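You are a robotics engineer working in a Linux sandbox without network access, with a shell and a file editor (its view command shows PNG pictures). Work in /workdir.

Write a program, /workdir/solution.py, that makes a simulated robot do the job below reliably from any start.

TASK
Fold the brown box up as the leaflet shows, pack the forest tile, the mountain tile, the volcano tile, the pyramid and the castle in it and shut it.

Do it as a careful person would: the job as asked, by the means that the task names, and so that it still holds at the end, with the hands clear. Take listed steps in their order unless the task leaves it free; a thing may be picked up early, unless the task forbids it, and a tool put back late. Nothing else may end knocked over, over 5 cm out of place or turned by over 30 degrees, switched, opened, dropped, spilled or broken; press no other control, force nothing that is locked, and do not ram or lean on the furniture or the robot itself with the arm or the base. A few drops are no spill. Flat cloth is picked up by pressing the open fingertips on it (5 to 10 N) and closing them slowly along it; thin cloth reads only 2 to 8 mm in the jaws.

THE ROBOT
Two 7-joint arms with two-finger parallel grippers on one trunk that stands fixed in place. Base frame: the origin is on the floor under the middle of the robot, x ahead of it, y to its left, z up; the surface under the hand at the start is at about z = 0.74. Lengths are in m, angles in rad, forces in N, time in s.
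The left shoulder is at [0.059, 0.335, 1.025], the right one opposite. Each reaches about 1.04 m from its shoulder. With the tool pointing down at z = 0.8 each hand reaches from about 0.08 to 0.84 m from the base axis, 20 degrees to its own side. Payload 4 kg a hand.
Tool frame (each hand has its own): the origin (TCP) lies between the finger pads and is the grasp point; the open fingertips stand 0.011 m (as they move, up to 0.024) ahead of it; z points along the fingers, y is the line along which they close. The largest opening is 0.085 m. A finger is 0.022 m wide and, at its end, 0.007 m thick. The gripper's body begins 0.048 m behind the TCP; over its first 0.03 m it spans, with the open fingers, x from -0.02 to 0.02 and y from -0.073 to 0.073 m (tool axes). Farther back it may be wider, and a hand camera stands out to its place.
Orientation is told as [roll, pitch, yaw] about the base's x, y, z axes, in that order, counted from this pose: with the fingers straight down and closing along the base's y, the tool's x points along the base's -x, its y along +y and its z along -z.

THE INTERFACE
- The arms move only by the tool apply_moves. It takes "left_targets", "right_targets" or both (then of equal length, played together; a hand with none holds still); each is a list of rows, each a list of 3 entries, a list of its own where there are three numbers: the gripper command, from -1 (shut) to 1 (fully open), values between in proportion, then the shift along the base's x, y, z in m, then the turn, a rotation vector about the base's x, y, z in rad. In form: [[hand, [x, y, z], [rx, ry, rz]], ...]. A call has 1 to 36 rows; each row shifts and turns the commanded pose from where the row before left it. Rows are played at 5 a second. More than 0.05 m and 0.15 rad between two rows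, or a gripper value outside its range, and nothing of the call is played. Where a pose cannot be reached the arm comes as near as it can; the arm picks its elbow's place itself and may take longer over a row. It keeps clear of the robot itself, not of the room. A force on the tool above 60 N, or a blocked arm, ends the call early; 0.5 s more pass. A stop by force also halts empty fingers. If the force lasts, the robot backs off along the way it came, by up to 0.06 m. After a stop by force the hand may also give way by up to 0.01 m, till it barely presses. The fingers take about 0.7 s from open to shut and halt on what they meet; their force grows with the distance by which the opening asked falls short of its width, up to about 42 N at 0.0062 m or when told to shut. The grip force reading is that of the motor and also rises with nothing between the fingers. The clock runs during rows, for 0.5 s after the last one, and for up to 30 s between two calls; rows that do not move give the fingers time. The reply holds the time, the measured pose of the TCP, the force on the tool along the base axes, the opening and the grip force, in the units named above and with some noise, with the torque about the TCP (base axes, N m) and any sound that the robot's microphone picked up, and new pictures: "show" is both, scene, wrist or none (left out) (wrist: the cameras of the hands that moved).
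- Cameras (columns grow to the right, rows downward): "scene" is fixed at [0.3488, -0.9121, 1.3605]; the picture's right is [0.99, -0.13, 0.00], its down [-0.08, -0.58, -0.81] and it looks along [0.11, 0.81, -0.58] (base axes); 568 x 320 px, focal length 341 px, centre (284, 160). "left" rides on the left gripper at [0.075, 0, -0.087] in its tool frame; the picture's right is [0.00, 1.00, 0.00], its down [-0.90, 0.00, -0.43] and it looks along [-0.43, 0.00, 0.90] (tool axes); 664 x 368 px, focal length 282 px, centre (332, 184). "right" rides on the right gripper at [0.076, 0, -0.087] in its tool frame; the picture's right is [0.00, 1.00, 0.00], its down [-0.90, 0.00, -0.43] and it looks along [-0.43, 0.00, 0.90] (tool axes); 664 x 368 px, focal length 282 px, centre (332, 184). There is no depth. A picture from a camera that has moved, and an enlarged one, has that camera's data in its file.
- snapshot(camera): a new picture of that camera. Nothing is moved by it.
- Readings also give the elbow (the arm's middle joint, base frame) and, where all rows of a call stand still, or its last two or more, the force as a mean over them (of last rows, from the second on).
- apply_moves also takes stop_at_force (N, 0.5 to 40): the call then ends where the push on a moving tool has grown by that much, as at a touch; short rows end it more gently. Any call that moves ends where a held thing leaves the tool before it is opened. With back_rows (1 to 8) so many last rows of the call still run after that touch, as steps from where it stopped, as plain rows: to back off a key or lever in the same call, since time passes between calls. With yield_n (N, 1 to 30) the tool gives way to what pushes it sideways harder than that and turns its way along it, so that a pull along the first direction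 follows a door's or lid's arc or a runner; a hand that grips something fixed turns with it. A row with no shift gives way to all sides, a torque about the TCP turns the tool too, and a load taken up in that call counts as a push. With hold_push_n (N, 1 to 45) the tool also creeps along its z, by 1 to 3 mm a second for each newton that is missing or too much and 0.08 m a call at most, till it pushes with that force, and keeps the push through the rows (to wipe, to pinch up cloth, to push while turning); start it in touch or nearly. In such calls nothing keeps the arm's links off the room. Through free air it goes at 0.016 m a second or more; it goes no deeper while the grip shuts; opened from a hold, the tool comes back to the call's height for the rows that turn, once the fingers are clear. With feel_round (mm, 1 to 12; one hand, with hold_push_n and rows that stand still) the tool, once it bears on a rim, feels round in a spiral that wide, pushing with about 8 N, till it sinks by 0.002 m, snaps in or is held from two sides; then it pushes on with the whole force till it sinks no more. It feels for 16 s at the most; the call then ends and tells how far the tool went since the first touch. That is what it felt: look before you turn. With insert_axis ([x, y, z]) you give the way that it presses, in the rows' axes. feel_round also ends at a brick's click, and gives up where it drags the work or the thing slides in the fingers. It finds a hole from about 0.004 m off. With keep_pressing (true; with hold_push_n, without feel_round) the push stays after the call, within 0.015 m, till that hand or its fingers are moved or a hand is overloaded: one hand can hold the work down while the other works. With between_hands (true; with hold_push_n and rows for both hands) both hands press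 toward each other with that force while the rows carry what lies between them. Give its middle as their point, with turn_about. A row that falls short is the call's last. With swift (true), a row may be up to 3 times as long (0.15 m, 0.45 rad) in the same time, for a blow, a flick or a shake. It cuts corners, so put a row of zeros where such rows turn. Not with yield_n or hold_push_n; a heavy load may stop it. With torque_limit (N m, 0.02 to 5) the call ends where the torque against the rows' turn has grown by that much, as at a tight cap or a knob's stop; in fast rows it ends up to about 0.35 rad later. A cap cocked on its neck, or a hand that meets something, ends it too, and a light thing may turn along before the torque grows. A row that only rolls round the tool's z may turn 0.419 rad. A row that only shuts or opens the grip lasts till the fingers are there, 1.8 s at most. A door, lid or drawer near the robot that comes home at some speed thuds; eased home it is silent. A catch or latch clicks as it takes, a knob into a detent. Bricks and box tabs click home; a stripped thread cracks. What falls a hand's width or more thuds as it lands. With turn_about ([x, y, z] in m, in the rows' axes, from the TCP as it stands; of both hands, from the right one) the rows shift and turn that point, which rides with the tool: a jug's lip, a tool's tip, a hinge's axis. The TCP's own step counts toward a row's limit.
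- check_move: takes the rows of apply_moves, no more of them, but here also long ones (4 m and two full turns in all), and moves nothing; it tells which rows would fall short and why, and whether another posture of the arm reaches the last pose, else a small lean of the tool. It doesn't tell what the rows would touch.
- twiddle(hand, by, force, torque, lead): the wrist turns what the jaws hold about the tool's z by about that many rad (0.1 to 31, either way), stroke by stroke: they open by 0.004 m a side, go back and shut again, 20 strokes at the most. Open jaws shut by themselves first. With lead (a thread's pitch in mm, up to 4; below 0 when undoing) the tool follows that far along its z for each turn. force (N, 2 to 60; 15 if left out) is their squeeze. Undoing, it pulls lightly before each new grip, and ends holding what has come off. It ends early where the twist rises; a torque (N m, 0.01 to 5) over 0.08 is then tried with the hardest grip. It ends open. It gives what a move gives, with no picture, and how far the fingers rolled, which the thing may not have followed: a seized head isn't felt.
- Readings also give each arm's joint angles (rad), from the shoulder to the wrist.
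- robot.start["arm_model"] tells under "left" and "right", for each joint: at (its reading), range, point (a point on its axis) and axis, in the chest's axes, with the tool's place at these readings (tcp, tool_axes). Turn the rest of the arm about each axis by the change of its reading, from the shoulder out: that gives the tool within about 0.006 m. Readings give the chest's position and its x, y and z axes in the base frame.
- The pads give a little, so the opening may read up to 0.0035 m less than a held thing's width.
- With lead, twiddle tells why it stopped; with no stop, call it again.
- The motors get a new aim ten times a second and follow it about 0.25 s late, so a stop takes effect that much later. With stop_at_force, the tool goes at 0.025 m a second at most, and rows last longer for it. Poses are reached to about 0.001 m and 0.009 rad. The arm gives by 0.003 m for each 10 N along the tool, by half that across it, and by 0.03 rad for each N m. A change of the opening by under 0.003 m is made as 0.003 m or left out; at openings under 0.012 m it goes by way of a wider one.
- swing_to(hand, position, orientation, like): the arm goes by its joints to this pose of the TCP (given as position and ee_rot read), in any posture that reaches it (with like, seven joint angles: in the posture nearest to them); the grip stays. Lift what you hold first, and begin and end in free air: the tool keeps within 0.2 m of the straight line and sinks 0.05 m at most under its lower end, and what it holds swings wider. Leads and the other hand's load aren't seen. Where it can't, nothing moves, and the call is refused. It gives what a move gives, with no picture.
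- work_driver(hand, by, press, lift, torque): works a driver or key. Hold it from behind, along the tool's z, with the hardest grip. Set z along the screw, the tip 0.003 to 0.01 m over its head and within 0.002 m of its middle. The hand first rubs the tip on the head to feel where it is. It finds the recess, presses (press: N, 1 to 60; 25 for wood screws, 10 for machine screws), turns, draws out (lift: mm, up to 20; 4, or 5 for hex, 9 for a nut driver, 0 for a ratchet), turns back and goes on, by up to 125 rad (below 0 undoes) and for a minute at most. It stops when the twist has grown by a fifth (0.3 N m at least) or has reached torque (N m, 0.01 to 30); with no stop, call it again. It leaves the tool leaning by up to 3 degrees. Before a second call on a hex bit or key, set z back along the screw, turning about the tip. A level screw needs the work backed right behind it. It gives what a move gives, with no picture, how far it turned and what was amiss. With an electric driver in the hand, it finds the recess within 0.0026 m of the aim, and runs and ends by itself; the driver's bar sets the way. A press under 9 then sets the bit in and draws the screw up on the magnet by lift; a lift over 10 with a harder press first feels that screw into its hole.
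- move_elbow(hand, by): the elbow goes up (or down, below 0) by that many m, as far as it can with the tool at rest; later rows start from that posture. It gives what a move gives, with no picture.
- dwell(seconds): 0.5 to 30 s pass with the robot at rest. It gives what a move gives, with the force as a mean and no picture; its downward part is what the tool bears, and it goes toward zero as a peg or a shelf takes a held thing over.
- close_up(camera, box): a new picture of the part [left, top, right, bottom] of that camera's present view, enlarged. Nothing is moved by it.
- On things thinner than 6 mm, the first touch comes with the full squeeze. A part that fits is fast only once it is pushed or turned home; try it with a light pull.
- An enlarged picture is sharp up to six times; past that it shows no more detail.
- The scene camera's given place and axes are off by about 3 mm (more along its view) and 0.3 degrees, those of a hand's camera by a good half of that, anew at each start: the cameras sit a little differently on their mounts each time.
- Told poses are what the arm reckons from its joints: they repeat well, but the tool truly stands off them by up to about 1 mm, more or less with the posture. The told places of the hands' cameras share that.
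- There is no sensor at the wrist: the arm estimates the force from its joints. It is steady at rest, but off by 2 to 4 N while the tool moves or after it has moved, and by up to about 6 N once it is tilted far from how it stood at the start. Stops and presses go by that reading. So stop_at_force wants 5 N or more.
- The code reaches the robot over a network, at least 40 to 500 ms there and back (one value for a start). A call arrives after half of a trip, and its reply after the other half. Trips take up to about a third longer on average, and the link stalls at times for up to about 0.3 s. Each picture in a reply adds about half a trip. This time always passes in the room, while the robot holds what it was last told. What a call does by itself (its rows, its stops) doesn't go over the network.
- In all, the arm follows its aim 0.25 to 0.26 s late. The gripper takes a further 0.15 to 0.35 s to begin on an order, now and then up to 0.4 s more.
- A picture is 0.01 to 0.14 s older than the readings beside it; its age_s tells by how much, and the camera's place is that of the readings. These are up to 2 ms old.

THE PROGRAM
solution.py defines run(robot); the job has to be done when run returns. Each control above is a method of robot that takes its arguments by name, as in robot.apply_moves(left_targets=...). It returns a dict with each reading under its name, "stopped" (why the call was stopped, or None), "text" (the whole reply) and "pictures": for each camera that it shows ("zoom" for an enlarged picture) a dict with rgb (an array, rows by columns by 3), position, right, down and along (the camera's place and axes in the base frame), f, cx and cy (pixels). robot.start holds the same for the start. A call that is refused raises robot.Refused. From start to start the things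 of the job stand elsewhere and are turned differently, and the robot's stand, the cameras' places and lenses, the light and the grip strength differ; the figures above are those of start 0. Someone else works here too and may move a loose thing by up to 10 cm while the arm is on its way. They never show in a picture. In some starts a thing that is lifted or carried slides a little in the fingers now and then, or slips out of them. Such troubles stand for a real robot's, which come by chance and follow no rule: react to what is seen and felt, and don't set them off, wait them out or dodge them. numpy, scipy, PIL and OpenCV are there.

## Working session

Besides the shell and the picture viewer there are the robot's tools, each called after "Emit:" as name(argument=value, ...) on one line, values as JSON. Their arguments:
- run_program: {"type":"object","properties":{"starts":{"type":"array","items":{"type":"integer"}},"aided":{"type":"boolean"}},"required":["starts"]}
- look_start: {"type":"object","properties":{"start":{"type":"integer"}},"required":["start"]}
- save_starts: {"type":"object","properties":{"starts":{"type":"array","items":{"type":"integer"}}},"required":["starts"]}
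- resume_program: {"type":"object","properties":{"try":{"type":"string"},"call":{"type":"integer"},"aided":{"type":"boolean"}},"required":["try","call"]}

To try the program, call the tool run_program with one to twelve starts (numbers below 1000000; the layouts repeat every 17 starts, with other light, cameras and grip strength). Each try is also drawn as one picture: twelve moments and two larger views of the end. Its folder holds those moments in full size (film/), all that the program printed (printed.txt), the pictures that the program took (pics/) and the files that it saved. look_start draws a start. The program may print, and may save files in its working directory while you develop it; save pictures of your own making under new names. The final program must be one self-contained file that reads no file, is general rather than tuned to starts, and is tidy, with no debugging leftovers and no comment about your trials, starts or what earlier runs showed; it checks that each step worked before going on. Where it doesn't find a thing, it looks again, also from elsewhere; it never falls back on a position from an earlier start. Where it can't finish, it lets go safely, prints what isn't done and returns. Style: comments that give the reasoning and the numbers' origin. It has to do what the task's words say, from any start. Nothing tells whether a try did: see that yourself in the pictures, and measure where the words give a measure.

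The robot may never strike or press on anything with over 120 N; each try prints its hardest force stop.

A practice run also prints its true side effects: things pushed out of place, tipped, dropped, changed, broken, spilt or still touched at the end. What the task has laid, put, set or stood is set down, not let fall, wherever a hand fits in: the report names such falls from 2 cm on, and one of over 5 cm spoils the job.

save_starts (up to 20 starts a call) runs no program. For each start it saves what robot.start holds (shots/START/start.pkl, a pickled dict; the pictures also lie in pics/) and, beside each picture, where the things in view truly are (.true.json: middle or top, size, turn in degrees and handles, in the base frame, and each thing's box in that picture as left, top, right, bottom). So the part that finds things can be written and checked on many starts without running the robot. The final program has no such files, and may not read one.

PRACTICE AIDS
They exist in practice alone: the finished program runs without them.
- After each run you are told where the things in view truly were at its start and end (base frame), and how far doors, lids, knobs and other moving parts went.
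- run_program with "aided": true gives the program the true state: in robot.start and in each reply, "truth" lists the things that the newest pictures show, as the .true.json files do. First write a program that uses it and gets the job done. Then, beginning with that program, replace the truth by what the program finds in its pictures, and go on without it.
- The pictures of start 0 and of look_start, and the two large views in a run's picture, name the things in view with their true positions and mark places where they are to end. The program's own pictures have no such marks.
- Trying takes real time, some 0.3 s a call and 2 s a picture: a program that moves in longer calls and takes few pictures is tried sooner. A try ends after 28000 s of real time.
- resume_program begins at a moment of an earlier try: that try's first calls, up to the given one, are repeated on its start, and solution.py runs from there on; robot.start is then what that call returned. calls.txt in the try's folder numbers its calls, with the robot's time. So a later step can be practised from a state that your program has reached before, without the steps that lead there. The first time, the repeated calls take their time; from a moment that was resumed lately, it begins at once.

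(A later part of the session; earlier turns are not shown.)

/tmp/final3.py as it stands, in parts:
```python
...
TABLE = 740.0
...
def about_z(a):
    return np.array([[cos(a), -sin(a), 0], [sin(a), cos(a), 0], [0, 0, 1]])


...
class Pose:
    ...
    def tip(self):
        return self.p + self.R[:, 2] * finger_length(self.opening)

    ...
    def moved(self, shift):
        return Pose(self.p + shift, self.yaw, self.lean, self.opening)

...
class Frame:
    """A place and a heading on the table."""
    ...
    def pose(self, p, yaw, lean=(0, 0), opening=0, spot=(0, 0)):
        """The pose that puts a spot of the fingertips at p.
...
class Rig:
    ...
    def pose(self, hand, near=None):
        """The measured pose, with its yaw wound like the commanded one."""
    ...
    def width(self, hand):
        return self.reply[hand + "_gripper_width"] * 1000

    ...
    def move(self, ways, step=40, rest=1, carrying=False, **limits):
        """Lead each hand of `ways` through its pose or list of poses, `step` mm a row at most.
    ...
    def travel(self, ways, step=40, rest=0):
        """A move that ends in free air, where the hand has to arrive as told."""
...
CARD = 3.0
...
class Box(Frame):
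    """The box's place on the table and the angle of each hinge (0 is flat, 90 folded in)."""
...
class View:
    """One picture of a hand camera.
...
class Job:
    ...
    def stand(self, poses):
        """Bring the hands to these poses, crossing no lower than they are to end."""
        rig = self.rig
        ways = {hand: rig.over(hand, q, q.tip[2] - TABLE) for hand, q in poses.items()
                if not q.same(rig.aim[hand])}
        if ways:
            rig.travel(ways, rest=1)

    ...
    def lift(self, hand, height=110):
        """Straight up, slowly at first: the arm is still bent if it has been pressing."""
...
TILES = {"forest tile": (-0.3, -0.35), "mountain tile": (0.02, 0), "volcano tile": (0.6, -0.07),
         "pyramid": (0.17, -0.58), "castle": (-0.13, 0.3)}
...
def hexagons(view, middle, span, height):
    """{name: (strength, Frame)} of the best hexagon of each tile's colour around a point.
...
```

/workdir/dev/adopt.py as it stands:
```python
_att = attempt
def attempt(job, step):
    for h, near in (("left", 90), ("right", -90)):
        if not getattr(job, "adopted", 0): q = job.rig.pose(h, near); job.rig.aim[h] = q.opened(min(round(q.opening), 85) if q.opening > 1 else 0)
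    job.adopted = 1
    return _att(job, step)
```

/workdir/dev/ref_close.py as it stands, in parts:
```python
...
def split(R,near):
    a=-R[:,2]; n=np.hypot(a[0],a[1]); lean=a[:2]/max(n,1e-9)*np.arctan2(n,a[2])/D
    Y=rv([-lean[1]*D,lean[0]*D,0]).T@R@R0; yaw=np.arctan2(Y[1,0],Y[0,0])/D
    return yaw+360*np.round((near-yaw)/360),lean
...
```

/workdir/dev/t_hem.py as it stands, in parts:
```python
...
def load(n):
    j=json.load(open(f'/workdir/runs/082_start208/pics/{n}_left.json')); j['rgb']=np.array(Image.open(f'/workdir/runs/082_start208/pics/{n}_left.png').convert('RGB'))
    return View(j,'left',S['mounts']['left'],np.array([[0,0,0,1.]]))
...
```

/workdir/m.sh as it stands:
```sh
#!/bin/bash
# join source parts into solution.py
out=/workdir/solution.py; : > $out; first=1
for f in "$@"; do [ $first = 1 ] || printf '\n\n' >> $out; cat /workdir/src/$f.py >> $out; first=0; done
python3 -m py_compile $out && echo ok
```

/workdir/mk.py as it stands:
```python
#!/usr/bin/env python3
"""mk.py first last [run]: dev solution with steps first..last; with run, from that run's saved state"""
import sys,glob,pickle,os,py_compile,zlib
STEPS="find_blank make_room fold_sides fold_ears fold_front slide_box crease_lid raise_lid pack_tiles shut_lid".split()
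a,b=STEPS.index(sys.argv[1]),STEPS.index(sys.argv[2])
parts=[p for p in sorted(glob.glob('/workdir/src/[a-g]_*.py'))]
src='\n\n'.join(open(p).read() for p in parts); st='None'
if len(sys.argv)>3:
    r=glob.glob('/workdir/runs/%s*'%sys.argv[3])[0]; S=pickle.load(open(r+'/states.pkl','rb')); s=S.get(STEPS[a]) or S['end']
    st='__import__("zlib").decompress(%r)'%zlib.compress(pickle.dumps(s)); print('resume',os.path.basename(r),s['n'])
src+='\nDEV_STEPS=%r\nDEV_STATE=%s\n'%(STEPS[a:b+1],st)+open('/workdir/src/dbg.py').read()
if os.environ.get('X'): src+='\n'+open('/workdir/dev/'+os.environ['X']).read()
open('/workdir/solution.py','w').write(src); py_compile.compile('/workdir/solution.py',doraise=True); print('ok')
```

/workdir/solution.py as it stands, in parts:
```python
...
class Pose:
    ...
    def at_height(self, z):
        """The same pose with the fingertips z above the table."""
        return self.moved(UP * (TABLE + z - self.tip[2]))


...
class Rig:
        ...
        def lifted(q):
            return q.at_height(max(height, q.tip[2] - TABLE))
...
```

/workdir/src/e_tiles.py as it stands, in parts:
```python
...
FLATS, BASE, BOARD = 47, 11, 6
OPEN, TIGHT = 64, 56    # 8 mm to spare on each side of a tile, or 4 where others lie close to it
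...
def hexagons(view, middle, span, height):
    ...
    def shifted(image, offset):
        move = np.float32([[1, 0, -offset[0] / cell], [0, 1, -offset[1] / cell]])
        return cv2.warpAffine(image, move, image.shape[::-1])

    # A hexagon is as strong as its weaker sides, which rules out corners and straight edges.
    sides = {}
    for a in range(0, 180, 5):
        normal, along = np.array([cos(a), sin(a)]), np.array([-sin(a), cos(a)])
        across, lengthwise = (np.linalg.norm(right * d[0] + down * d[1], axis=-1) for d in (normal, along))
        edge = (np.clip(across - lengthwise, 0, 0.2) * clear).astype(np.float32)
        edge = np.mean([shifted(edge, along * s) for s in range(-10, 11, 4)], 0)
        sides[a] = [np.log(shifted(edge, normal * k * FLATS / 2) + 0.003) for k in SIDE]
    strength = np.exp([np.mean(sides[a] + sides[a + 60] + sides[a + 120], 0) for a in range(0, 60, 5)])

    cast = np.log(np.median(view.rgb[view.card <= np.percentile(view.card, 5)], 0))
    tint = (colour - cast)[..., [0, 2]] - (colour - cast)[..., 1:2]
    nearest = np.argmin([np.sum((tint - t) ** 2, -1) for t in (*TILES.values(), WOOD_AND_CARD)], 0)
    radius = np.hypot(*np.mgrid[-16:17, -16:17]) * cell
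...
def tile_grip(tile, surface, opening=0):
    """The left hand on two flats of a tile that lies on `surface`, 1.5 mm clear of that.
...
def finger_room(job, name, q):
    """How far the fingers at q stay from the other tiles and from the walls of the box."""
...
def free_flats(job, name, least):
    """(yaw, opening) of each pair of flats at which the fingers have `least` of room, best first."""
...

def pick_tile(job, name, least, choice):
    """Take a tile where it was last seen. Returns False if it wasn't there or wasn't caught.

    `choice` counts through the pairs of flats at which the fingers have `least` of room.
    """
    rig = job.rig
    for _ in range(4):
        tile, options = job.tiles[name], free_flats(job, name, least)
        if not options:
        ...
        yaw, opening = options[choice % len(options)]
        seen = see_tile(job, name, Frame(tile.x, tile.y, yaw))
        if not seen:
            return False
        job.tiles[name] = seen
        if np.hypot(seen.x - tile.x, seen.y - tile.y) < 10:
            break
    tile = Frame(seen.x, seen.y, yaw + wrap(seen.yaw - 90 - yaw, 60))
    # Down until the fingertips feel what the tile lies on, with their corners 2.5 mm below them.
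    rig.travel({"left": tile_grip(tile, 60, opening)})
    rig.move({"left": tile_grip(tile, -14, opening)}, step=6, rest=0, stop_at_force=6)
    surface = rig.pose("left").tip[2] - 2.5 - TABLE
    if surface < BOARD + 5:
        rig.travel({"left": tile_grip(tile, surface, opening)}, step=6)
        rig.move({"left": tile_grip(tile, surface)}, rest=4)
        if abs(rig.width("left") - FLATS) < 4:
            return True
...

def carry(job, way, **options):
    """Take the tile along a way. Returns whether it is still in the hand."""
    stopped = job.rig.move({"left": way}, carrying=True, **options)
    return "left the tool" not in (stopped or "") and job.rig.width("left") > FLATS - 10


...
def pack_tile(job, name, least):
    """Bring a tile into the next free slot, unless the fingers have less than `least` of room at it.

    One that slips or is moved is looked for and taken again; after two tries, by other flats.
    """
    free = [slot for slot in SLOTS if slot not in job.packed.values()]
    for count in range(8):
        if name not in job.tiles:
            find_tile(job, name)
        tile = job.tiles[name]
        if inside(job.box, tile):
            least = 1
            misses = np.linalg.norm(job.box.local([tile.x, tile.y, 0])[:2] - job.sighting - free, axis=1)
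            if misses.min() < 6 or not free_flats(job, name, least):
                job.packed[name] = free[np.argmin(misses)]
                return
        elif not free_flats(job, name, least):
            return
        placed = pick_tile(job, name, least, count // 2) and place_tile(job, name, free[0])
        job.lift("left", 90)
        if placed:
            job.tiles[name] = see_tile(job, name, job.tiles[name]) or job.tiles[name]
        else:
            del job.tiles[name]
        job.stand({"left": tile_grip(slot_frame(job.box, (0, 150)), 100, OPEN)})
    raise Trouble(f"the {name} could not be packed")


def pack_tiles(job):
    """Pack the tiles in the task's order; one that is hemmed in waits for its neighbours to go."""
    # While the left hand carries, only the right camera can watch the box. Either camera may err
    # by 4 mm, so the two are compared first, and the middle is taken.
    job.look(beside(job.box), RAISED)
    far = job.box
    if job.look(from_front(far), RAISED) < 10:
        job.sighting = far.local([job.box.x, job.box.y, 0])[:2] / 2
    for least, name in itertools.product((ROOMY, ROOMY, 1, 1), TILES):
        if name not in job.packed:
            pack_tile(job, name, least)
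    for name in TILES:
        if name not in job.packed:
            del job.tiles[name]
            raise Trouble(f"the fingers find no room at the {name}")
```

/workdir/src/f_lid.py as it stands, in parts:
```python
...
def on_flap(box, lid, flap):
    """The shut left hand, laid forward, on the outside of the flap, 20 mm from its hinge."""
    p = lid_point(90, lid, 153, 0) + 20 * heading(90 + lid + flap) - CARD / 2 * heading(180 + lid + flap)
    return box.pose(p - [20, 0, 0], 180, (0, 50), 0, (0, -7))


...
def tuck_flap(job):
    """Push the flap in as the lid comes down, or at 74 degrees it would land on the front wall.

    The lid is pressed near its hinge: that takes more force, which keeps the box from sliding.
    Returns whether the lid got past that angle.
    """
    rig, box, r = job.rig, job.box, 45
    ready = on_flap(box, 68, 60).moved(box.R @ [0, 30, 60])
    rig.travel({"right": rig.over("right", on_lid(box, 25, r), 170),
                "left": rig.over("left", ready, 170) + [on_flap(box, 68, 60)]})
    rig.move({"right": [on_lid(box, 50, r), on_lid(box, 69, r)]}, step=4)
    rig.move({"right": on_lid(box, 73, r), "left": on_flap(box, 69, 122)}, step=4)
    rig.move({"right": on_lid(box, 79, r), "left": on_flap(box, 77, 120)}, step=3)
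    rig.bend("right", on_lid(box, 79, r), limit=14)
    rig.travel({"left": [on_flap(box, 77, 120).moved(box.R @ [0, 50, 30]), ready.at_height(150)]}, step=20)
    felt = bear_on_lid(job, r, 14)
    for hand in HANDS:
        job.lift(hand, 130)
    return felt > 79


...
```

View /workdir/pics/ends.png

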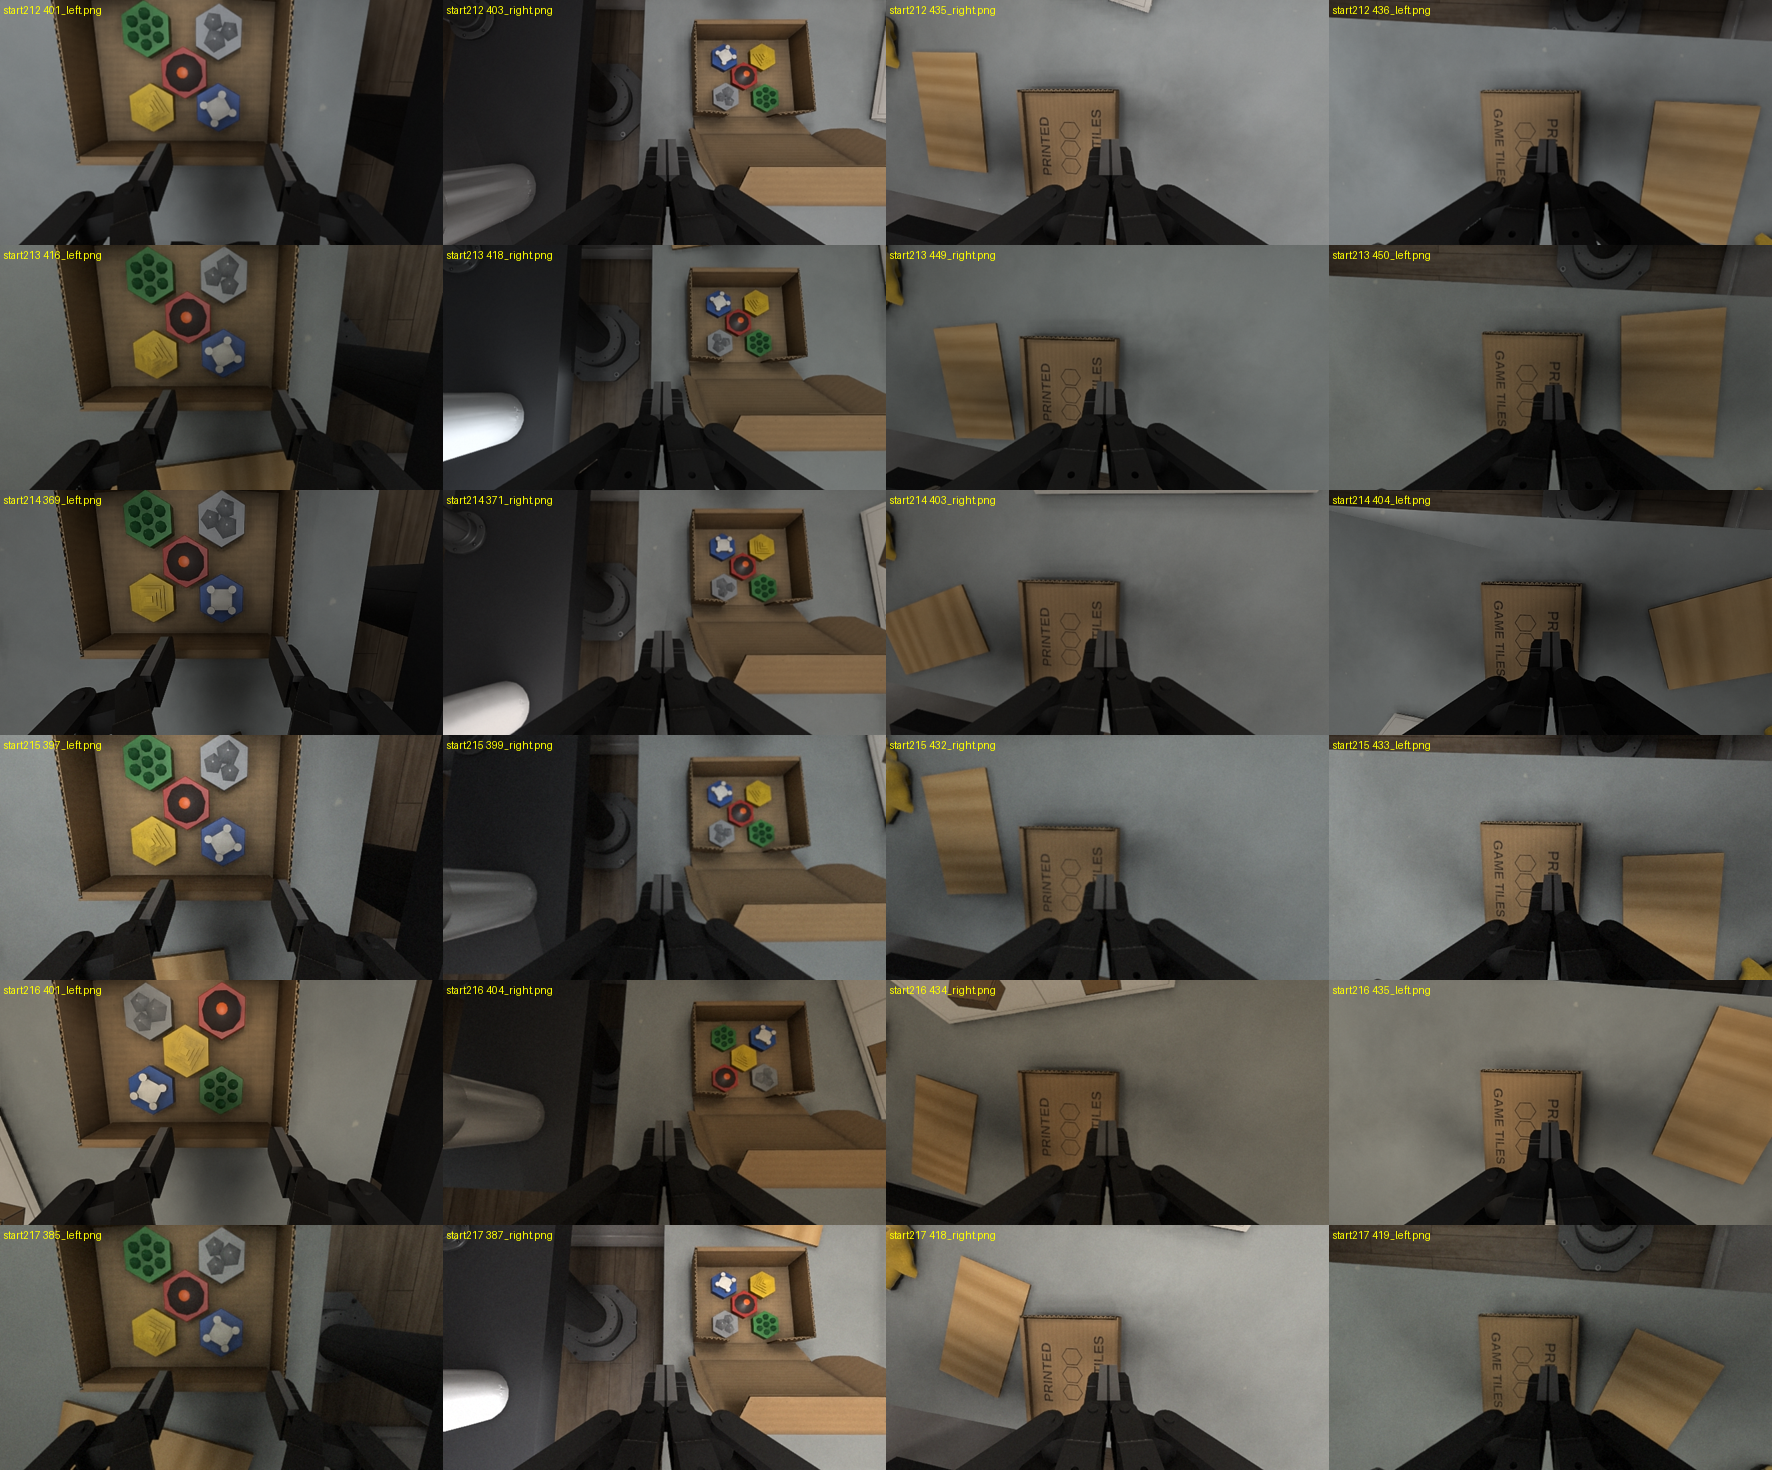

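```bash
cd /workdir; ls runs/093_start216/pics/*.png | tail -28 | xargs -n1 basename | tr '\n' ' '; python3 - <<'E'
from PIL import Image, ImageDraw
import glob
fs=sorted(glob.glob('runs/093_start216/pics/*.png'))[-26:-17]
W,H=553,306
im=Image.new('RGB',(W*3,H*3))
for i,f in enumerate(fs):
    p=Image.open(f).resize((W,H)); ImageDraw.Draw(p).text((4,4),f.split('/')[-1],fill=(255,255,0)); im.paste(p,(i%3*W,i//3*H))
im.save('pics/m216.png')
E
```

```text
278_right.png 290_right.png 298_right.png 301_right.png 303_left.png 305_left.png 308_left.png 316_left.png 318_left.png 325_right.png 332_left.png 336_left.png 343_right.png 350_left.png 353_left.png 360_right.png 367_left.png 370_left.png 377_right.png 385_left.png 388_left.png 394_right.png 401_left.png 404_right.png 414_right.png 415_left.png 434_right.png 435_left.png 
```

View /workdir/pics/m216.png

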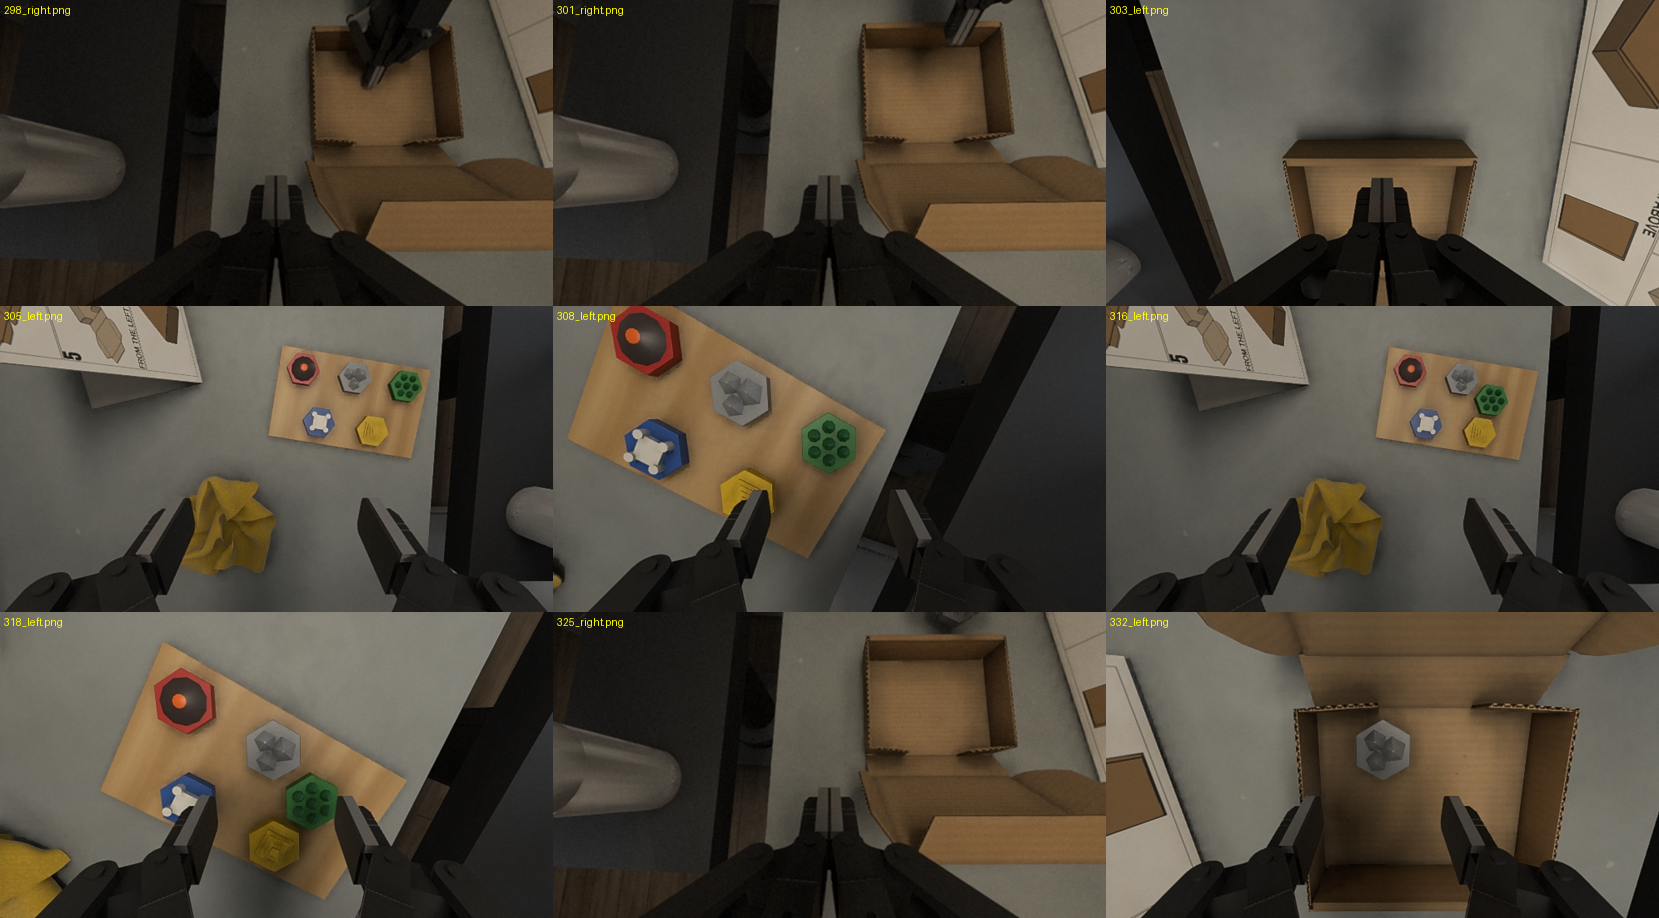

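```bash
cd /workdir; cp src/e_tiles.py /tmp/e_tiles_v3.py; python3 - <<'E'
p='src/e_tiles.py'; s=open(p).read()
a=s.index('def pick_tile(job, name, least, choice):')
s=s[:a]+'''def come_astride(rig, tile, opening):
    """Go down round a tile until the fingertips feel what it lies on, and rise just clear of that.

    Returns the height of that surface, or None if a finger has landed on a tile.
    """
    rig.travel({"left": tile_grip(tile, 60, opening)})
    rig.move({"left": tile_grip(tile, -14, opening)}, step=6, rest=0, stop_at_force=6)
    surface = rig.pose("left").tip[2] - 2.5 - TABLE     # the leaning tips touch with a corner
    if surface > BOARD + 5:
        return None
    rig.travel({"left": tile_grip(tile, surface, opening)}, step=6)
    return surface


def slide_free(job, name):
    """Push a tile 20 mm away from those that hem it in, with the open hand astride it.

    That needs no pair of flats, only the gap between two neighbours. Returns whether there is one.
    """
    rig, tile = job.rig, job.tiles[name]
    others = np.array([[t.x - tile.x, t.y - tile.y, 0] for n, t in job.tiles.items() if n != name])
    if not len(others):
        return False
    way = max(range(0, 360, 5), key=lambda a: np.linalg.norm(others - 20 * about_z(a)[:, 0], axis=1).min())
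    astride, out = Frame(tile.x, tile.y, 20 + (way + 70) % 180), about_z(way)[:, 0]
    q = tile_grip(astride, CARD, OPEN)
    if min(finger_room(job, name, q), finger_room(job, name, q.moved(26 * out))) < 3:
        return False
    job.stand({"left": tile_grip(astride, 90, OPEN)})
    if come_astride(rig, astride, OPEN) is not None:
        q = rig.aim["left"]
        rig.move({"left": [q.moved(26 * out), q.moved(22 * out)]}, step=5, stop_at_force=10)
    job.lift("left", 90)
    del job.tiles[name]
    return True


'''+s[a:]
a=s.index('    # Down until the fingertips feel what the tile lies on'); b=s.index('def carry(job')
s=s[:a]+'''    surface = come_astride(rig, tile, opening)
    if surface is not None:
        rig.move({"left": tile_grip(tile, surface)}, rest=4)
        if abs(rig.width("left") - FLATS) < 4:
            return True
        rig.move({"left": tile_grip(tile, surface, opening)}, rest=3)
    return False


'''+s[b:]
s=s.replace('''        elif not free_flats(job, name, least):
            return
''','''        elif not free_flats(job, name, least):
            if count < 5 and slide_free(job, name):
                continue
            return
''')
s=s.replace('''    """Bring a tile into the next free slot, unless the fingers have less than `least` of room at it.
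''','''    """Bring a tile into the next free slot, if the fingers can get `least` of room at it.
''')
s=s.replace('''"""Pack the tiles in the task's order; one that is hemmed in waits for its neighbours to go."""''','''"""Pack the tiles in the task's order; one that cannot be got free waits for the others to go."""''')
open(p,'w').write(s)
E
X=adopt.py ./mk.py pack_tiles pack_tiles 088_start208; python3 - <<'E'
L=[l.split() for l in open('/workdir/runs/093_start216/calls.txt')]
S=[l[0] for l in L if l[3]=='snapshot']; print(S[-24:])
E
```

```text
resume 088_start208 250
ok
['262', '264', '267', '274', '276', '283', '290', '293', '300', '307', '310', '316', '323', '326', '333', '340', '343', '349', '356', '358', '368', '369', '387', '388']
```

Emit:
resume_program(try="082_start208", call=280, aided=true)

```text
start 208: the program ran to its end; ended at 868 s after 88 calls; force stops 0; side effects: none; picture: runs/094_start208/film.png
truly, at the start (base frame, m): brown box middle [0.57, -0.207, 0.741], turned -157.0 degrees; forest tile middle [0.476, 0.101, 0.756], turned -178.0 degrees; brown box inside top [0.571, -0.209, 0.743], turned -157.0 degrees; mountain tile middle [0.561, 0.104, 0.756], turned -178.0 degrees; volcano tile middle [0.646, 0.107, 0.756], turned -178.0 degrees; pyramid middle [0.513, 0.183, 0.756], turned -178.0 degrees; castle middle [0.603, 0.186, 0.756], turned -178.0 degrees; brown box right side middle [0.459, -0.255, 0.741], turned to 0.0 degrees (shut 90.0, open 0.0); brown box front wall middle [0.529, -0.11, 0.741], turned to -0.0 degrees (shut 90.0, open 0.0); brown box right front ear middle [0.417, -0.156, 0.741], turned to -0.0 degrees (shut 90.0, open 0.0); brown box wall top middle [0.518, -0.084, 0.741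], turned to -0.0 degrees (shut 90.0, open 0.0); brown box inner wall middle [0.507, -0.059, 0.741], turned to 0.0 degrees (shut 90.0, open 0.0); brown box back wall middle [0.612, -0.305, 0.741], turned to -0.0 degrees (shut 90.0, open 0.0); brown box right back ear middle [0.501, -0.352, 0.741], turned to 0.0 degrees (shut 90.0, open 0.0); brown box left side middle [0.682, -0.16, 0.741], turned to 0.0 degrees (shut 90.0, open 0.0); brown box left front ear middle [0.639, -0.061, 0.741], turned to -0.0 degrees (shut 90.0, open 0.0)
truly, at the end (base frame, m): brown box middle [0.56, -0.107, 0.741], turned -180.0 degrees; forest tile middle [0.523, -0.075, 0.753], turned -149.0 degrees; brown box inside top [0.56, -0.109, 0.743], turned -180.0 degrees; mountain tile middle [0.599, -0.153, 0.753], turned 150.0 degrees; volcano tile middle [0.524, -0.153, 0.753], turned -150.0 degrees; pyramid middle [0.56, -0.115, 0.753], turned -149.0 degrees; castle middle [0.597, -0.075, 0.753], turned -149.0 degrees; brown box wall top middle [0.56, -0.029, 0.791], turned to 89.6 degrees (shut 90.0, open 0.0); brown box front wall middle [0.56, -0.025, 0.766], turned to 89.4 degrees (shut 90.0, open 0.0); brown box inner wall middle [0.56, -0.032, 0.766], turned to 89.6 degrees (shut 90.0, open 0.0); brown box right lid wing middle [0.458, -0.252, 0.852], turned to 52.0 degrees (shut 90.0, open 0.0); tile board middle [0.555, 0.145, 0.743], turned -90.0 degrees; brown box lid flap middle [0.562, -0.283, 0.916], turned to 96.0 degrees (shut 90.0, open 0.0); brown box right side middle [0.463, -0.108, 0.766], turned to 89.2 degrees (shut 90.0, open 0.0); brown box left side middle [0.657, -0.106, 0.766], turned to 89.2 degrees (shut 90.0, open 0.0); brown box lid middle [0.561,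 -0.263, 0.842], turned to 16.0 degrees (shut 90.0, open 0.0)
truly, parts that move: brown box right side turns from 90 (shut) to 0 (open) degrees: 0 at the start, 0 to 89.2 on the way, 89.2 at the end; brown box front wall turns from 90 (shut) to 0 (open) degrees: -0 at the start, -0 to 89.4 on the way, 89.4 at the end; brown box right front ear turns from 90 (shut) to 0 (open) degrees: -0 at the start, -0 to 89.6 on the way, 89.6 at the end; brown box wall top turns from 90 (shut) to 0 (open) degrees: -0 at the start, -0 to 89.6 on the way, 89.6 at the end; brown box inner wall turns from 90 (shut) to 0 (open) degrees: 0 at the start, 0 to 89.6 on the way, 89.6 at the end; brown box back wall turns from 90 (shut) to 0 (open) degrees: -0 at the start, -0 to 44 on the way, 43.8 at the end; brown box right back ear turns from 90 (shut) to 0 (open) degrees: 0 at the start, 0 to 86.4 on the way, 86.4 at the end; brown box left side turns from 90 (shut) to 0 (open) degrees: 0 at the start, 0 to 89.2 on the way, 89.2 at the end
done t=868 fw 89 wt 90 iw 90 bw 44 lid 16 flap 96 fs 89 ffe 90 fbe 86 fW 53 ns 89 nfe 90 nbe 86 nW 52
```

```bash
cd /workdir; grep -v "look #" runs/094_start208/log.txt | cut -c1-170 | sed 's/the force on the tool changed.*//' | head -16
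```

```text
== pack_tiles #250 t=691
  hex #256 l | for 0.10 2,-1 3 z16 | mou 0.11 3,-2 -1 z16 | vol 0.16 0,1 4 z16 | pyr 0.14 2,-2 -1 z16 | cas 0.15 2,-2 -1 z16 
  hex #258 l | for 0.10 5,-2 3 z16 | mou 0.12 2,-0 -1 z16 | vol 0.18 1,-2 -1 z16 | pyr 0.17 3,0 -1 z16 
   #260 stopped in row 12 (left hand): 
     #263 l F[ 0.8  1.5 -0.7] e[-1.6 -0.2 -2.5] w46.8
     #266 l F[ 0.7 -0.9 -2.2] e[-0.7 -0.6 -2.8] w46.8
   #267 stopped in row 14 (left hand): 
  hex #272 l | mou 0.19 3,-2 0 z13 
  hex #275 l | for 0.17 3,-2 -2 z16 | vol 0.14 4,-2 -1 z16 | pyr 0.19 3,-2 0 z16 | cas 0.06 4,-3 -5 z16 
   #277 stopped in row 12 (left hand): 
   #284 stopped in row 15 (left hand): 
  hex #289 l | mou 0.19 3,-1 0 z13 | vol 0.13 3,-1 0 z13 
  hex #292 l | for 0.13 3,-2 -2 z16 | mou 0.04 -220,374 -30 z13 | pyr 0.17 3,-2 0 z16 | cas 0.05 2,-3 0 z16 
   #294 stopped in row 12 (left hand): 
   #300 stopped in row 14 (left hand): 
  hex #305 l | mou 0.20 2,-2 0 z13 | vol 0.16 2,-2 0 z13 | pyr 0.20 2,-1 -1 z13 
```

```bash
cd /workdir; python3 - <<'E'
p='src/e_tiles.py'; s=open(p).read()
a=s.index('def slide_free(job, name):'); b=s.index('def pick_tile(')
s=s[:a]+'''def slide_free(job, name):
    """Push a tile 20 mm away from those that hem it in, with the open hand astride it.

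    That needs no pair of flats, only the gap between two neighbours. Returns whether there is one.
    """
    rig, tile, best = job.rig, job.tiles[name], (3, None, None)
    others = np.array([[t.x - tile.x, t.y - tile.y, 0] for n, t in job.tiles.items() if n != name])
    for way in range(0, 360 if len(others) else 0, 5):
        astride, out = Frame(tile.x, tile.y, 20 + (way + 70) % 180), about_z(way)[:, 0]
        q = tile_grip(astride, CARD, OPEN)
        room = min(finger_room(job, name, q), finger_room(job, name, q.moved(26 * out)))
        gain = np.linalg.norm(others - 20 * out, axis=1).min() - np.linalg.norm(others, axis=1).min()
        best = max(best, (min(room, gain), astride, out), key=lambda option: option[0])
    _, astride, out = best
    if not astride:
        return False
    job.stand({"left": tile_grip(astride, 90, OPEN)})
    if come_astride(rig, astride, OPEN) is not None:
        q = rig.aim["left"]
        rig.move({"left": [q.moved(26 * out), q.moved(22 * out)]}, step=5, stop_at_force=10)
    job.lift("left", 90)
    del job.tiles[name]
    return True


'''+s[b:]
open(p,'w').write(s)
E
X=adopt.py ./mk.py pack_tiles pack_tiles 088_start208
```

```text
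resume 088_start208 250
ok
```

Emit:
resume_program(try="082_start208", call=280, aided=true)

```text
start 208: the program ran to its end; ended at 886 s after 98 calls; force stops 0; side effects: none; picture: runs/095_start208/film.png
truly, at the start (base frame, m): brown box middle [0.57, -0.207, 0.741], turned -157.0 degrees; forest tile middle [0.476, 0.101, 0.756], turned -178.0 degrees; brown box inside top [0.571, -0.209, 0.743], turned -157.0 degrees; mountain tile middle [0.561, 0.104, 0.756], turned -178.0 degrees; volcano tile middle [0.646, 0.107, 0.756], turned -178.0 degrees; pyramid middle [0.513, 0.183, 0.756], turned -178.0 degrees; castle middle [0.603, 0.186, 0.756], turned -178.0 degrees; brown box right side middle [0.459, -0.255, 0.741], turned to 0.0 degrees (shut 90.0, open 0.0); brown box front wall middle [0.529, -0.11, 0.741], turned to -0.0 degrees (shut 90.0, open 0.0); brown box right front ear middle [0.417, -0.156, 0.741], turned to -0.0 degrees (shut 90.0, open 0.0); brown box wall top middle [0.518, -0.084, 0.741], turned to -0.0 degrees (shut 90.0, open 0.0); brown box inner wall middle [0.507, -0.059, 0.741], turned to 0.0 degrees (shut 90.0, open 0.0); brown box back wall middle [0.612, -0.305, 0.741], turned to -0.0 degrees (shut 90.0, open 0.0); brown box right back ear middle [0.501, -0.352, 0.741], turned to 0.0 degrees (shut 90.0, open 0.0); brown box left side middle [0.682, -0.16, 0.741], turned to 0.0 degrees (shut 90.0, open 0.0); brown box left front ear middle [0.639, -0.061, 0.741], turned to -0.0 degrees (shut 90.0, open 0.0)
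truly, at the end (base frame, m): brown box middle [0.56, -0.107, 0.741], turned -180.0 degrees; forest tile middle [0.597, -0.152, 0.753], turned -149.0 degrees; brown box inside top [0.56, -0.108, 0.743], turned -180.0 degrees; mountain tile middle [0.523, -0.153, 0.753], turned -150.0 degrees; volcano tile middle [0.559, -0.114, 0.753], turned -150.0 degrees; pyramid middle [0.596, -0.076, 0.753], turned -150.0 degrees; castle middle [0.522, -0.075, 0.753], turned -150.0 degrees; brown box wall top middle [0.559, -0.028, 0.791], turned to 89.6 degrees (shut 90.0, open 0.0); brown box front wall middle [0.559, -0.025, 0.766], turned to 89.4 degrees (shut 90.0, open 0.0); brown box inner wall middle [0.559, -0.032, 0.766], turned to 89.6 degrees (shut 90.0, open 0.0); brown box right lid wing middle [0.457, -0.251, 0.852], turned to 52.0 degrees (shut 90.0, open 0.0); tile board middle [0.554, 0.145, 0.743], turned -89.0 degrees; brown box lid flap middle [0.561, -0.281, 0.916], turned to 96.0 degrees (shut 90.0, open 0.0); brown box right side middle [0.463, -0.108, 0.766], turned to 89.2 degrees (shut 90.0, open 0.0); brown box lid middle [0.561, -0.262, 0.842], turned to 16.1 degrees (shut 90.0, open 0.0); brown box left side middle [0.656, -0.106, 0.766], turned to 89.2 degrees (shut 90.0, open 0.0)
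truly, parts that move: brown box right side turns from 90 (shut) to 0 (open) degrees: 0 at the start, 0 to 89.2 on the way, 89.2 at the end; brown box front wall turns from 90 (shut) to 0 (open) degrees: -0 at the start, -0 to 89.4 on the way, 89.4 at the end; brown box right front ear turns from 90 (shut) to 0 (open) degrees: -0 at the start, -0 to 89.6 on the way, 89.6 at the end; brown box wall top turns from 90 (shut) to 0 (open) degrees: -0 at the start, -0 to 89.6 on the way, 89.6 at the end; brown box inner wall turns from 90 (shut) to 0 (open) degrees: 0 at the start, 0 to 89.6 on the way, 89.6 at the end; brown box back wall turns from 90 (shut) to 0 (open) degrees: -0 at the start, -0 to 44 on the way, 44 at the end; brown box right back ear turns from 90 (shut) to 0 (open) degrees: 0 at the start, 0 to 86.4 on the way, 86.4 at the end; brown box left side turns from 90 (shut) to 0 (open) degrees: 0 at the start, 0 to 89.2 on the way, 89.2 at the end
done t=886 fw 89 wt 90 iw 90 bw 44 lid 16 flap 96 fs 89 ffe 90 fbe 86 fW 53 ns 89 nfe 90 nbe 86 nW 52
```

```bash
cd /workdir; grep -v "look #" runs/095_start208/log.txt | cut -c1-170 | sed 's/the force on the tool changed.*//' | head -16
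```

```text
== pack_tiles #250 t=691
  hex #256 l | for 0.10 2,-1 3 z16 | mou 0.11 3,-2 -1 z16 | vol 0.17 0,1 -1 z16 | pyr 0.14 2,-2 -1 z16 | cas 0.15 2,-2 -1 z16 
   #259 stopped in row 12 (left hand): 
  hex #266 l | for 0.10 3,-2 -1 z16 | mou 0.11 4,-2 -1 z16 | vol 0.16 1,2 -1 z16 | pyr 0.13 2,-2 -1 z16 | cas 0.15 2,-2 -1 z16 
  hex #268 l | for 0.14 2,-2 -1 z16 | mou 0.12 4,-1 -1 z16 | vol 0.05 -6,-2 29 z16 | pyr 0.19 2,-2 -1 z16 
   #270 stopped in row 12 (left hand): 
   #277 stopped in row 15 (left hand): 
  hex #282 l | for 0.14 2,-1 -1 z13 
  hex #285 l | mou 0.12 2,-1 -1 z16 | vol 0.05 -3,-2 -6 z16 | pyr 0.03 2,-4 -1 z16 | cas 0.17 1,-2 -1 z16 
   #287 stopped in row 12 (left hand): 
   #294 stopped in row 14 (left hand): 
  hex #299 l | for 0.17 3,-2 -1 z13 | mou 0.19 2,-2 0 z13 
  hex #302 l | vol 0.14 3,-0 -1 z16 | pyr 0.19 2,-2 -1 z16 | cas 0.05 4,-4 -6 z16 
   #304 stopped in row 12 (left hand): 
   #310 stopped in row 14 (left hand): 
  hex #315 l | for 0.17 2,-2 -1 z13 | mou 0.20 1,-1 0 z13 | vol 0.14 3,-1 0 z13 
```

```bash
cd /workdir; cat > dev/t_pocket.py <<'E'
import pickle, json, numpy as np, types, glob
from PIL import Image
g={}
exec('\n'.join(open(p).read() for p in sorted(glob.glob('/workdir/src/[a-g]_*.py'))),g)
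globals().update({k:v for k,v in g.items() if not k.startswith('__')})
class Go(Exception): pass
def stand(p): raise Go
def can(job,name):
    try: return slide_free(job,name)
    except Go: return True
j=json.load(open('/workdir/runs/093_start216/pics/316_left.json')); j['rgb']=np.array(Image.open('/workdir/runs/093_start216/pics/316_left.png').convert('RGB'))
seen=hexagons(View(j,'left',np.zeros(6),np.array([[0,0,0,1.]])),(520,180),330,17)
job=types.SimpleNamespace(box=Box(488,-170,0),tiles={k:f for k,(s,f) in seen.items()},rig=None,stand=stand)
print({k[:3]:(round(float(s),2),round(f.x),round(f.y),int(f.yaw)) for k,(s,f) in seen.items()}, free_flats(job,'forest tile',6), can(job,'forest tile'))
rng=np.random.default_rng(0); P=dict(zip(TILES,[(476,101),(561,104),(646,107),(513,183),(603,186)]))
for k,name in enumerate(list(TILES)[:3]):
    n=h=s=0
    while n<150:
        T={m:Frame(*P[m],32) for m in list(TILES)[k:]}; p=np.add(P[name],rng.uniform(-100,100,2))
        d=min(np.hypot(*(p-P[m])) for m in T if m!=name)
        if d<52 or not(470<p[0]<650 and 98<p[1]<190) or np.hypot(*(p-P[name]))>100: continue
        T[name]=Frame(*p,32+rng.uniform(-10,10)); job.tiles=T; n+=1
        if not free_flats(job,name,6):
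            h+=1; ok=can(job,name); s+=ok
            if not ok: print('  stuck',name,p.round(),round(d))
    print(name,n,'hemmed',h,'slid',s)
E
python3 dev/t_pocket.py
```

```text
{'for': (0.18, 342, 132, 25), 'mou': (0.13, 390, 99, 20), 'vol': (0.14, 474, 88, 15), 'pyr': (0.17, 358, 184, 20), 'cas': (0.16, 448, 171, 20)} [] True
forest tile 150 hemmed 7 slid 7
mountain tile 150 hemmed 4 slid 4
volcano tile 150 hemmed 2 slid 2
```

```bash
cd /workdir; python3 - <<'E'
p='src/e_tiles.py'; s=open(p).read()
a=s.index('    rig, tile, best = job.rig, job.tiles[name], (3, None, None)'); b=s.index('    _, astride, out = best')
s=s[:a]+'''    rig, tile, best = job.rig, job.tiles[name], (3, None, None)

    def nearest(shift):
        return min((np.hypot(t.x - tile.x - shift[0], t.y - tile.y - shift[1])
                    for other, t in job.tiles.items() if other != name), default=0)

    for way in range(0, 360, 5):
        astride, out = Frame(tile.x, tile.y, 20 + (way + 70) % 180), about_z(way)[:, 0]
        q = tile_grip(astride, CARD, OPEN)
        room = min(finger_room(job, name, q), finger_room(job, name, q.moved(26 * out)))
        gain = nearest(20 * out) - nearest((0, 0))
        best = max(best, (min(room, gain), astride, out), key=lambda option: option[0])
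'''+s[b:]
s=s.replace('''        q = rig.aim["left"]
        rig.move({"left": [q.moved(26 * out), q.moved(22 * out)]}, step=5, stop_at_force=10)''','''        # The pad goes about 6 mm before it meets the tile, and backs off before it is lifted.
        q = rig.aim["left"]
        rig.move({"left": [q.moved(26 * out), q.moved(22 * out)]}, step=5, stop_at_force=10)''')
s=s.replace('''        across, lengthwise = (np.linalg.norm(right * d[0] + down * d[1], axis=-1) for d in (normal, along))''','''        across, lengthwise = (np.linalg.norm(right * d[0] + down * d[1], axis=-1)
                              for d in (normal, along))''')
open(p,'w').write(s)
p='src/f_lid.py'; s=open(p).read()
s=s.replace('''    rig.travel({"left": [on_flap(box, 77, 120).moved(box.R @ [0, 50, 30]), ready.at_height(150)]}, step=20)''','''    clear = on_flap(box, 77, 120).moved(box.R @ [0, 50, 30])
    rig.travel({"left": [clear, ready.at_height(150)]}, step=20)''')
open(p,'w').write(s)
E
python3 dev/t_pocket.py; ./m.sh a_rig b_see c_room d_fold e_tiles f_lid g_main; cp solution.py /tmp/final4.py; awk 'length>105' solution.py; grep -n -i "start \|trial\|earlier\|debug\|print(\|open(" solution.py; sed -n '/^def free_flats/,/^# ----/p' solution.py | head -210
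```

```text
{'for': (0.18, 342, 132, 25), 'mou': (0.13, 390, 99, 20), 'vol': (0.14, 474, 88, 15), 'pyr': (0.17, 358, 184, 20), 'cas': (0.16, 448, 171, 20)} [] True
forest tile 150 hemmed 7 slid 7
mountain tile 150 hemmed 4 slid 4
volcano tile 150 hemmed 2 slid 2
ok
        fits = [fit_box([v for v in views if v.hand == hand], box, dict.fromkeys(HINGES, 0.3), job.mounts)
722:        start = np.array([box.x, box.y, box.yaw])
727:            via = start + change * [shift, shift, turned] + [0, -back, 0]
728:            return [box.placed(*place) for a, b in ((start, via), (via, start + change))
1633:    start = max(box.angles["back wall"] + box.angles["lid"] - 16, 2)
1670:    start = fork(box, box.angles["back wall"] - 20, box.angles["lid"] - 5, 45)
1812:            print(f"Stopped: {reason}. Not done: {', '.join(name for name, _ in STEPS[k:])}.")
1814:    print("The box is folded, the five tiles are in it and the lid is shut.")
def free_flats(job, name, least):
    """(yaw, opening) of each pair of flats at which the fingers have `least` of room, best first."""
    tile, options = job.tiles[name], []
    for yaw in np.arange(20 + (tile.yaw - 110) % 60, 260, 60):
        q = tile_grip(Frame(tile.x, tile.y, yaw), CARD)
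        opening = OPEN if finger_room(job, name, q.opened(OPEN)) > ROOMY else TIGHT
        room = min(finger_room(job, name, q.opened(opening)), reach_margin("left", q.wrist) / 2, ROOMY)
        if room >= least:
            options.append((abs(yaw - 90) / 200 + (opening == TIGHT) - room, yaw, opening))
    return [option[1:] for option in sorted(options)]


def see_tile(job, name, tile):
    """Look for a tile from straight above the grip on `tile`. Returns its Frame, or None."""
    surface = CARD if inside(job.box, tile) else BOARD
    q = tile_grip(tile, surface, OPEN)
    view = job.views_from({"left": q.moved(-90 * q.R[:, 2])})[0]
    strength, seen = hexagons(view, (tile.x, tile.y), 160, surface + BASE)[name]
    return seen if strength > CLEAR_HEXAGON else None


def come_astride(rig, tile, opening):
    """Go down round a tile until the fingertips feel what it lies on, and rise just clear of that.

    Returns the height of that surface, or None if a finger has landed on a tile.
    """
    rig.travel({"left": tile_grip(tile, 60, opening)})
    rig.move({"left": tile_grip(tile, -14, opening)}, step=6, rest=0, stop_at_force=6)
    surface = rig.pose("left").tip[2] - 2.5 - TABLE     # the leaning tips touch with a corner
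    if surface > BOARD + 5:
        return None
    rig.travel({"left": tile_grip(tile, surface, opening)}, step=6)
    return surface


def slide_free(job, name):
    """Push a tile 20 mm away from those that hem it in, with the open hand astride it.

    That needs no pair of flats, only the gap between two neighbours. Returns whether there is one.
    """
    rig, tile, best = job.rig, job.tiles[name], (3, None, None)

    def nearest(shift):
        return min((np.hypot(t.x - tile.x - shift[0], t.y - tile.y - shift[1])
                    for other, t in job.tiles.items() if other != name), default=0)

    for way in range(0, 360, 5):
        astride, out = Frame(tile.x, tile.y, 20 + (way + 70) % 180), about_z(way)[:, 0]
        q = tile_grip(astride, CARD, OPEN)
        room = min(finger_room(job, name, q), finger_room(job, name, q.moved(26 * out)))
        gain = nearest(20 * out) - nearest((0, 0))
        best = max(best, (min(room, gain), astride, out), key=lambda option: option[0])
    _, astride, out = best
    if not astride:
        return False
    job.stand({"left": tile_grip(astride, 90, OPEN)})
    if come_astride(rig, astride, OPEN) is not None:
        # The pad goes about 6 mm before it meets the tile, and backs off before it is lifted.
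        q = rig.aim["left"]
        rig.move({"left": [q.moved(26 * out), q.moved(22 * out)]}, step=5, stop_at_force=10)
    job.lift("left", 90)
    del job.tiles[name]
    return True


def pick_tile(job, name, least, choice):
    """Take a tile where it was last seen. Returns False if it wasn't there or wasn't caught.

    `choice` counts through the pairs of flats at which the fingers have `least` of room.
    """
    rig = job.rig
    for _ in range(4):
        tile, options = job.tiles[name], free_flats(job, name, least)
        if not options:
            return False
        yaw, opening = options[choice % len(options)]
        seen = see_tile(job, name, Frame(tile.x, tile.y, yaw))
        if not seen:
            return False
        job.tiles[name] = seen
        if np.hypot(seen.x - tile.x, seen.y - tile.y) < 10:
            break
    tile = Frame(seen.x, seen.y, yaw + wrap(seen.yaw - 90 - yaw, 60))
    surface = come_astride(rig, tile, opening)
    if surface is not None:
        rig.move({"left": tile_grip(tile, surface)}, rest=4)
        if abs(rig.width("left") - FLATS) < 4:
            return True
        rig.move({"left": tile_grip(tile, surface, opening)}, rest=3)
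    return False


def carry(job, way, **options):
    """Take the tile along a way. Returns whether it is still in the hand."""
    stopped = job.rig.move({"left": way}, carrying=True, **options)
    return "left the tool" not in (stopped or "") and job.rig.width("left") > FLATS - 10


def place_tile(job, name, slot):
    """Bring the held tile over the front wall and set it down by touch. Returns whether it held."""
    rig, wall = job.rig, 62
    # Low over the other tiles, so that a tile that slips has not far to fall.
    height = wall if job.box.local(rig.aim["left"].tip)[1] < 125 else 34
    gate = tile_grip(slot_frame(job.box, (slot[0], 135)), height)
    if not carry(job, rig.over("left", gate, height + 4.3), step=25):
        return False
    for _ in range(3):
        job.look(beside(job.box), RAISED)
        place = slot_frame(job.box, slot + job.sighting)
        if not (carry(job, rig.over("left", tile_grip(place, wall), wall + 4.3), step=25)
                and carry(job, tile_grip(place, -10), step=5, rest=0, stop_at_force=5)):
            return False
        down = rig.pose("left").p[2] - tile_grip(place, 0).p[2]
        # Any higher than on another tile, it has come down on a wall: the box was moved.
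        if down < 30:
            rig.move({"left": tile_grip(place, down + 1, FLATS + 6)}, rest=4)
            job.tiles[name] = place
            return True
        if not carry(job, rig.over("left", gate.at_height(wall + 4.3), wall + 4.3), step=25):
            return False
    raise Trouble(f"the {name} could not be set down in the box")


def pack_tile(job, name, least):
    """Bring a tile into the next free slot, if the fingers can get `least` of room at it.

    One that slips or is moved is looked for and taken again; after two tries, by other flats.
    """
    free = [slot for slot in SLOTS if slot not in job.packed.values()]
    for count in range(8):
        if name not in job.tiles:
            find_tile(job, name)
        tile = job.tiles[name]
        if inside(job.box, tile):
            least = 1
            misses = np.linalg.norm(job.box.local([tile.x, tile.y, 0])[:2] - job.sighting - free, axis=1)
            if misses.min() < 6 or not free_flats(job, name, least):
                job.packed[name] = free[np.argmin(misses)]
                return
        elif not free_flats(job, name, least):
            if count < 5 and slide_free(job, name):
                continue
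            return
        placed = pick_tile(job, name, least, count // 2) and place_tile(job, name, free[0])
        job.lift("left", 90)
        if placed:
            job.tiles[name] = see_tile(job, name, job.tiles[name]) or job.tiles[name]
        else:
            del job.tiles[name]
        job.stand({"left": tile_grip(slot_frame(job.box, (0, 150)), 100, OPEN)})
    raise Trouble(f"the {name} could not be packed")


def pack_tiles(job):
    """Pack the tiles in the task's order; one that cannot be got free waits for the others to go."""
    # While the left hand carries, only the right camera can watch the box. Either camera may err
    # by 4 mm, so the two are compared first, and the middle is taken.
    job.look(beside(job.box), RAISED)
    far = job.box
    if job.look(from_front(far), RAISED) < 10:
        job.sighting = far.local([job.box.x, job.box.y, 0])[:2] / 2
    for least, name in itertools.product((ROOMY, ROOMY, 1, 1), TILES):
        if name not in job.packed:
            pack_tile(job, name, least)
    for name in TILES:
        if name not in job.packed:
            del job.tiles[name]
            raise Trouble(f"the fingers find no room at the {name}")


# ---------------------------------------------------------------------------------------------
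```

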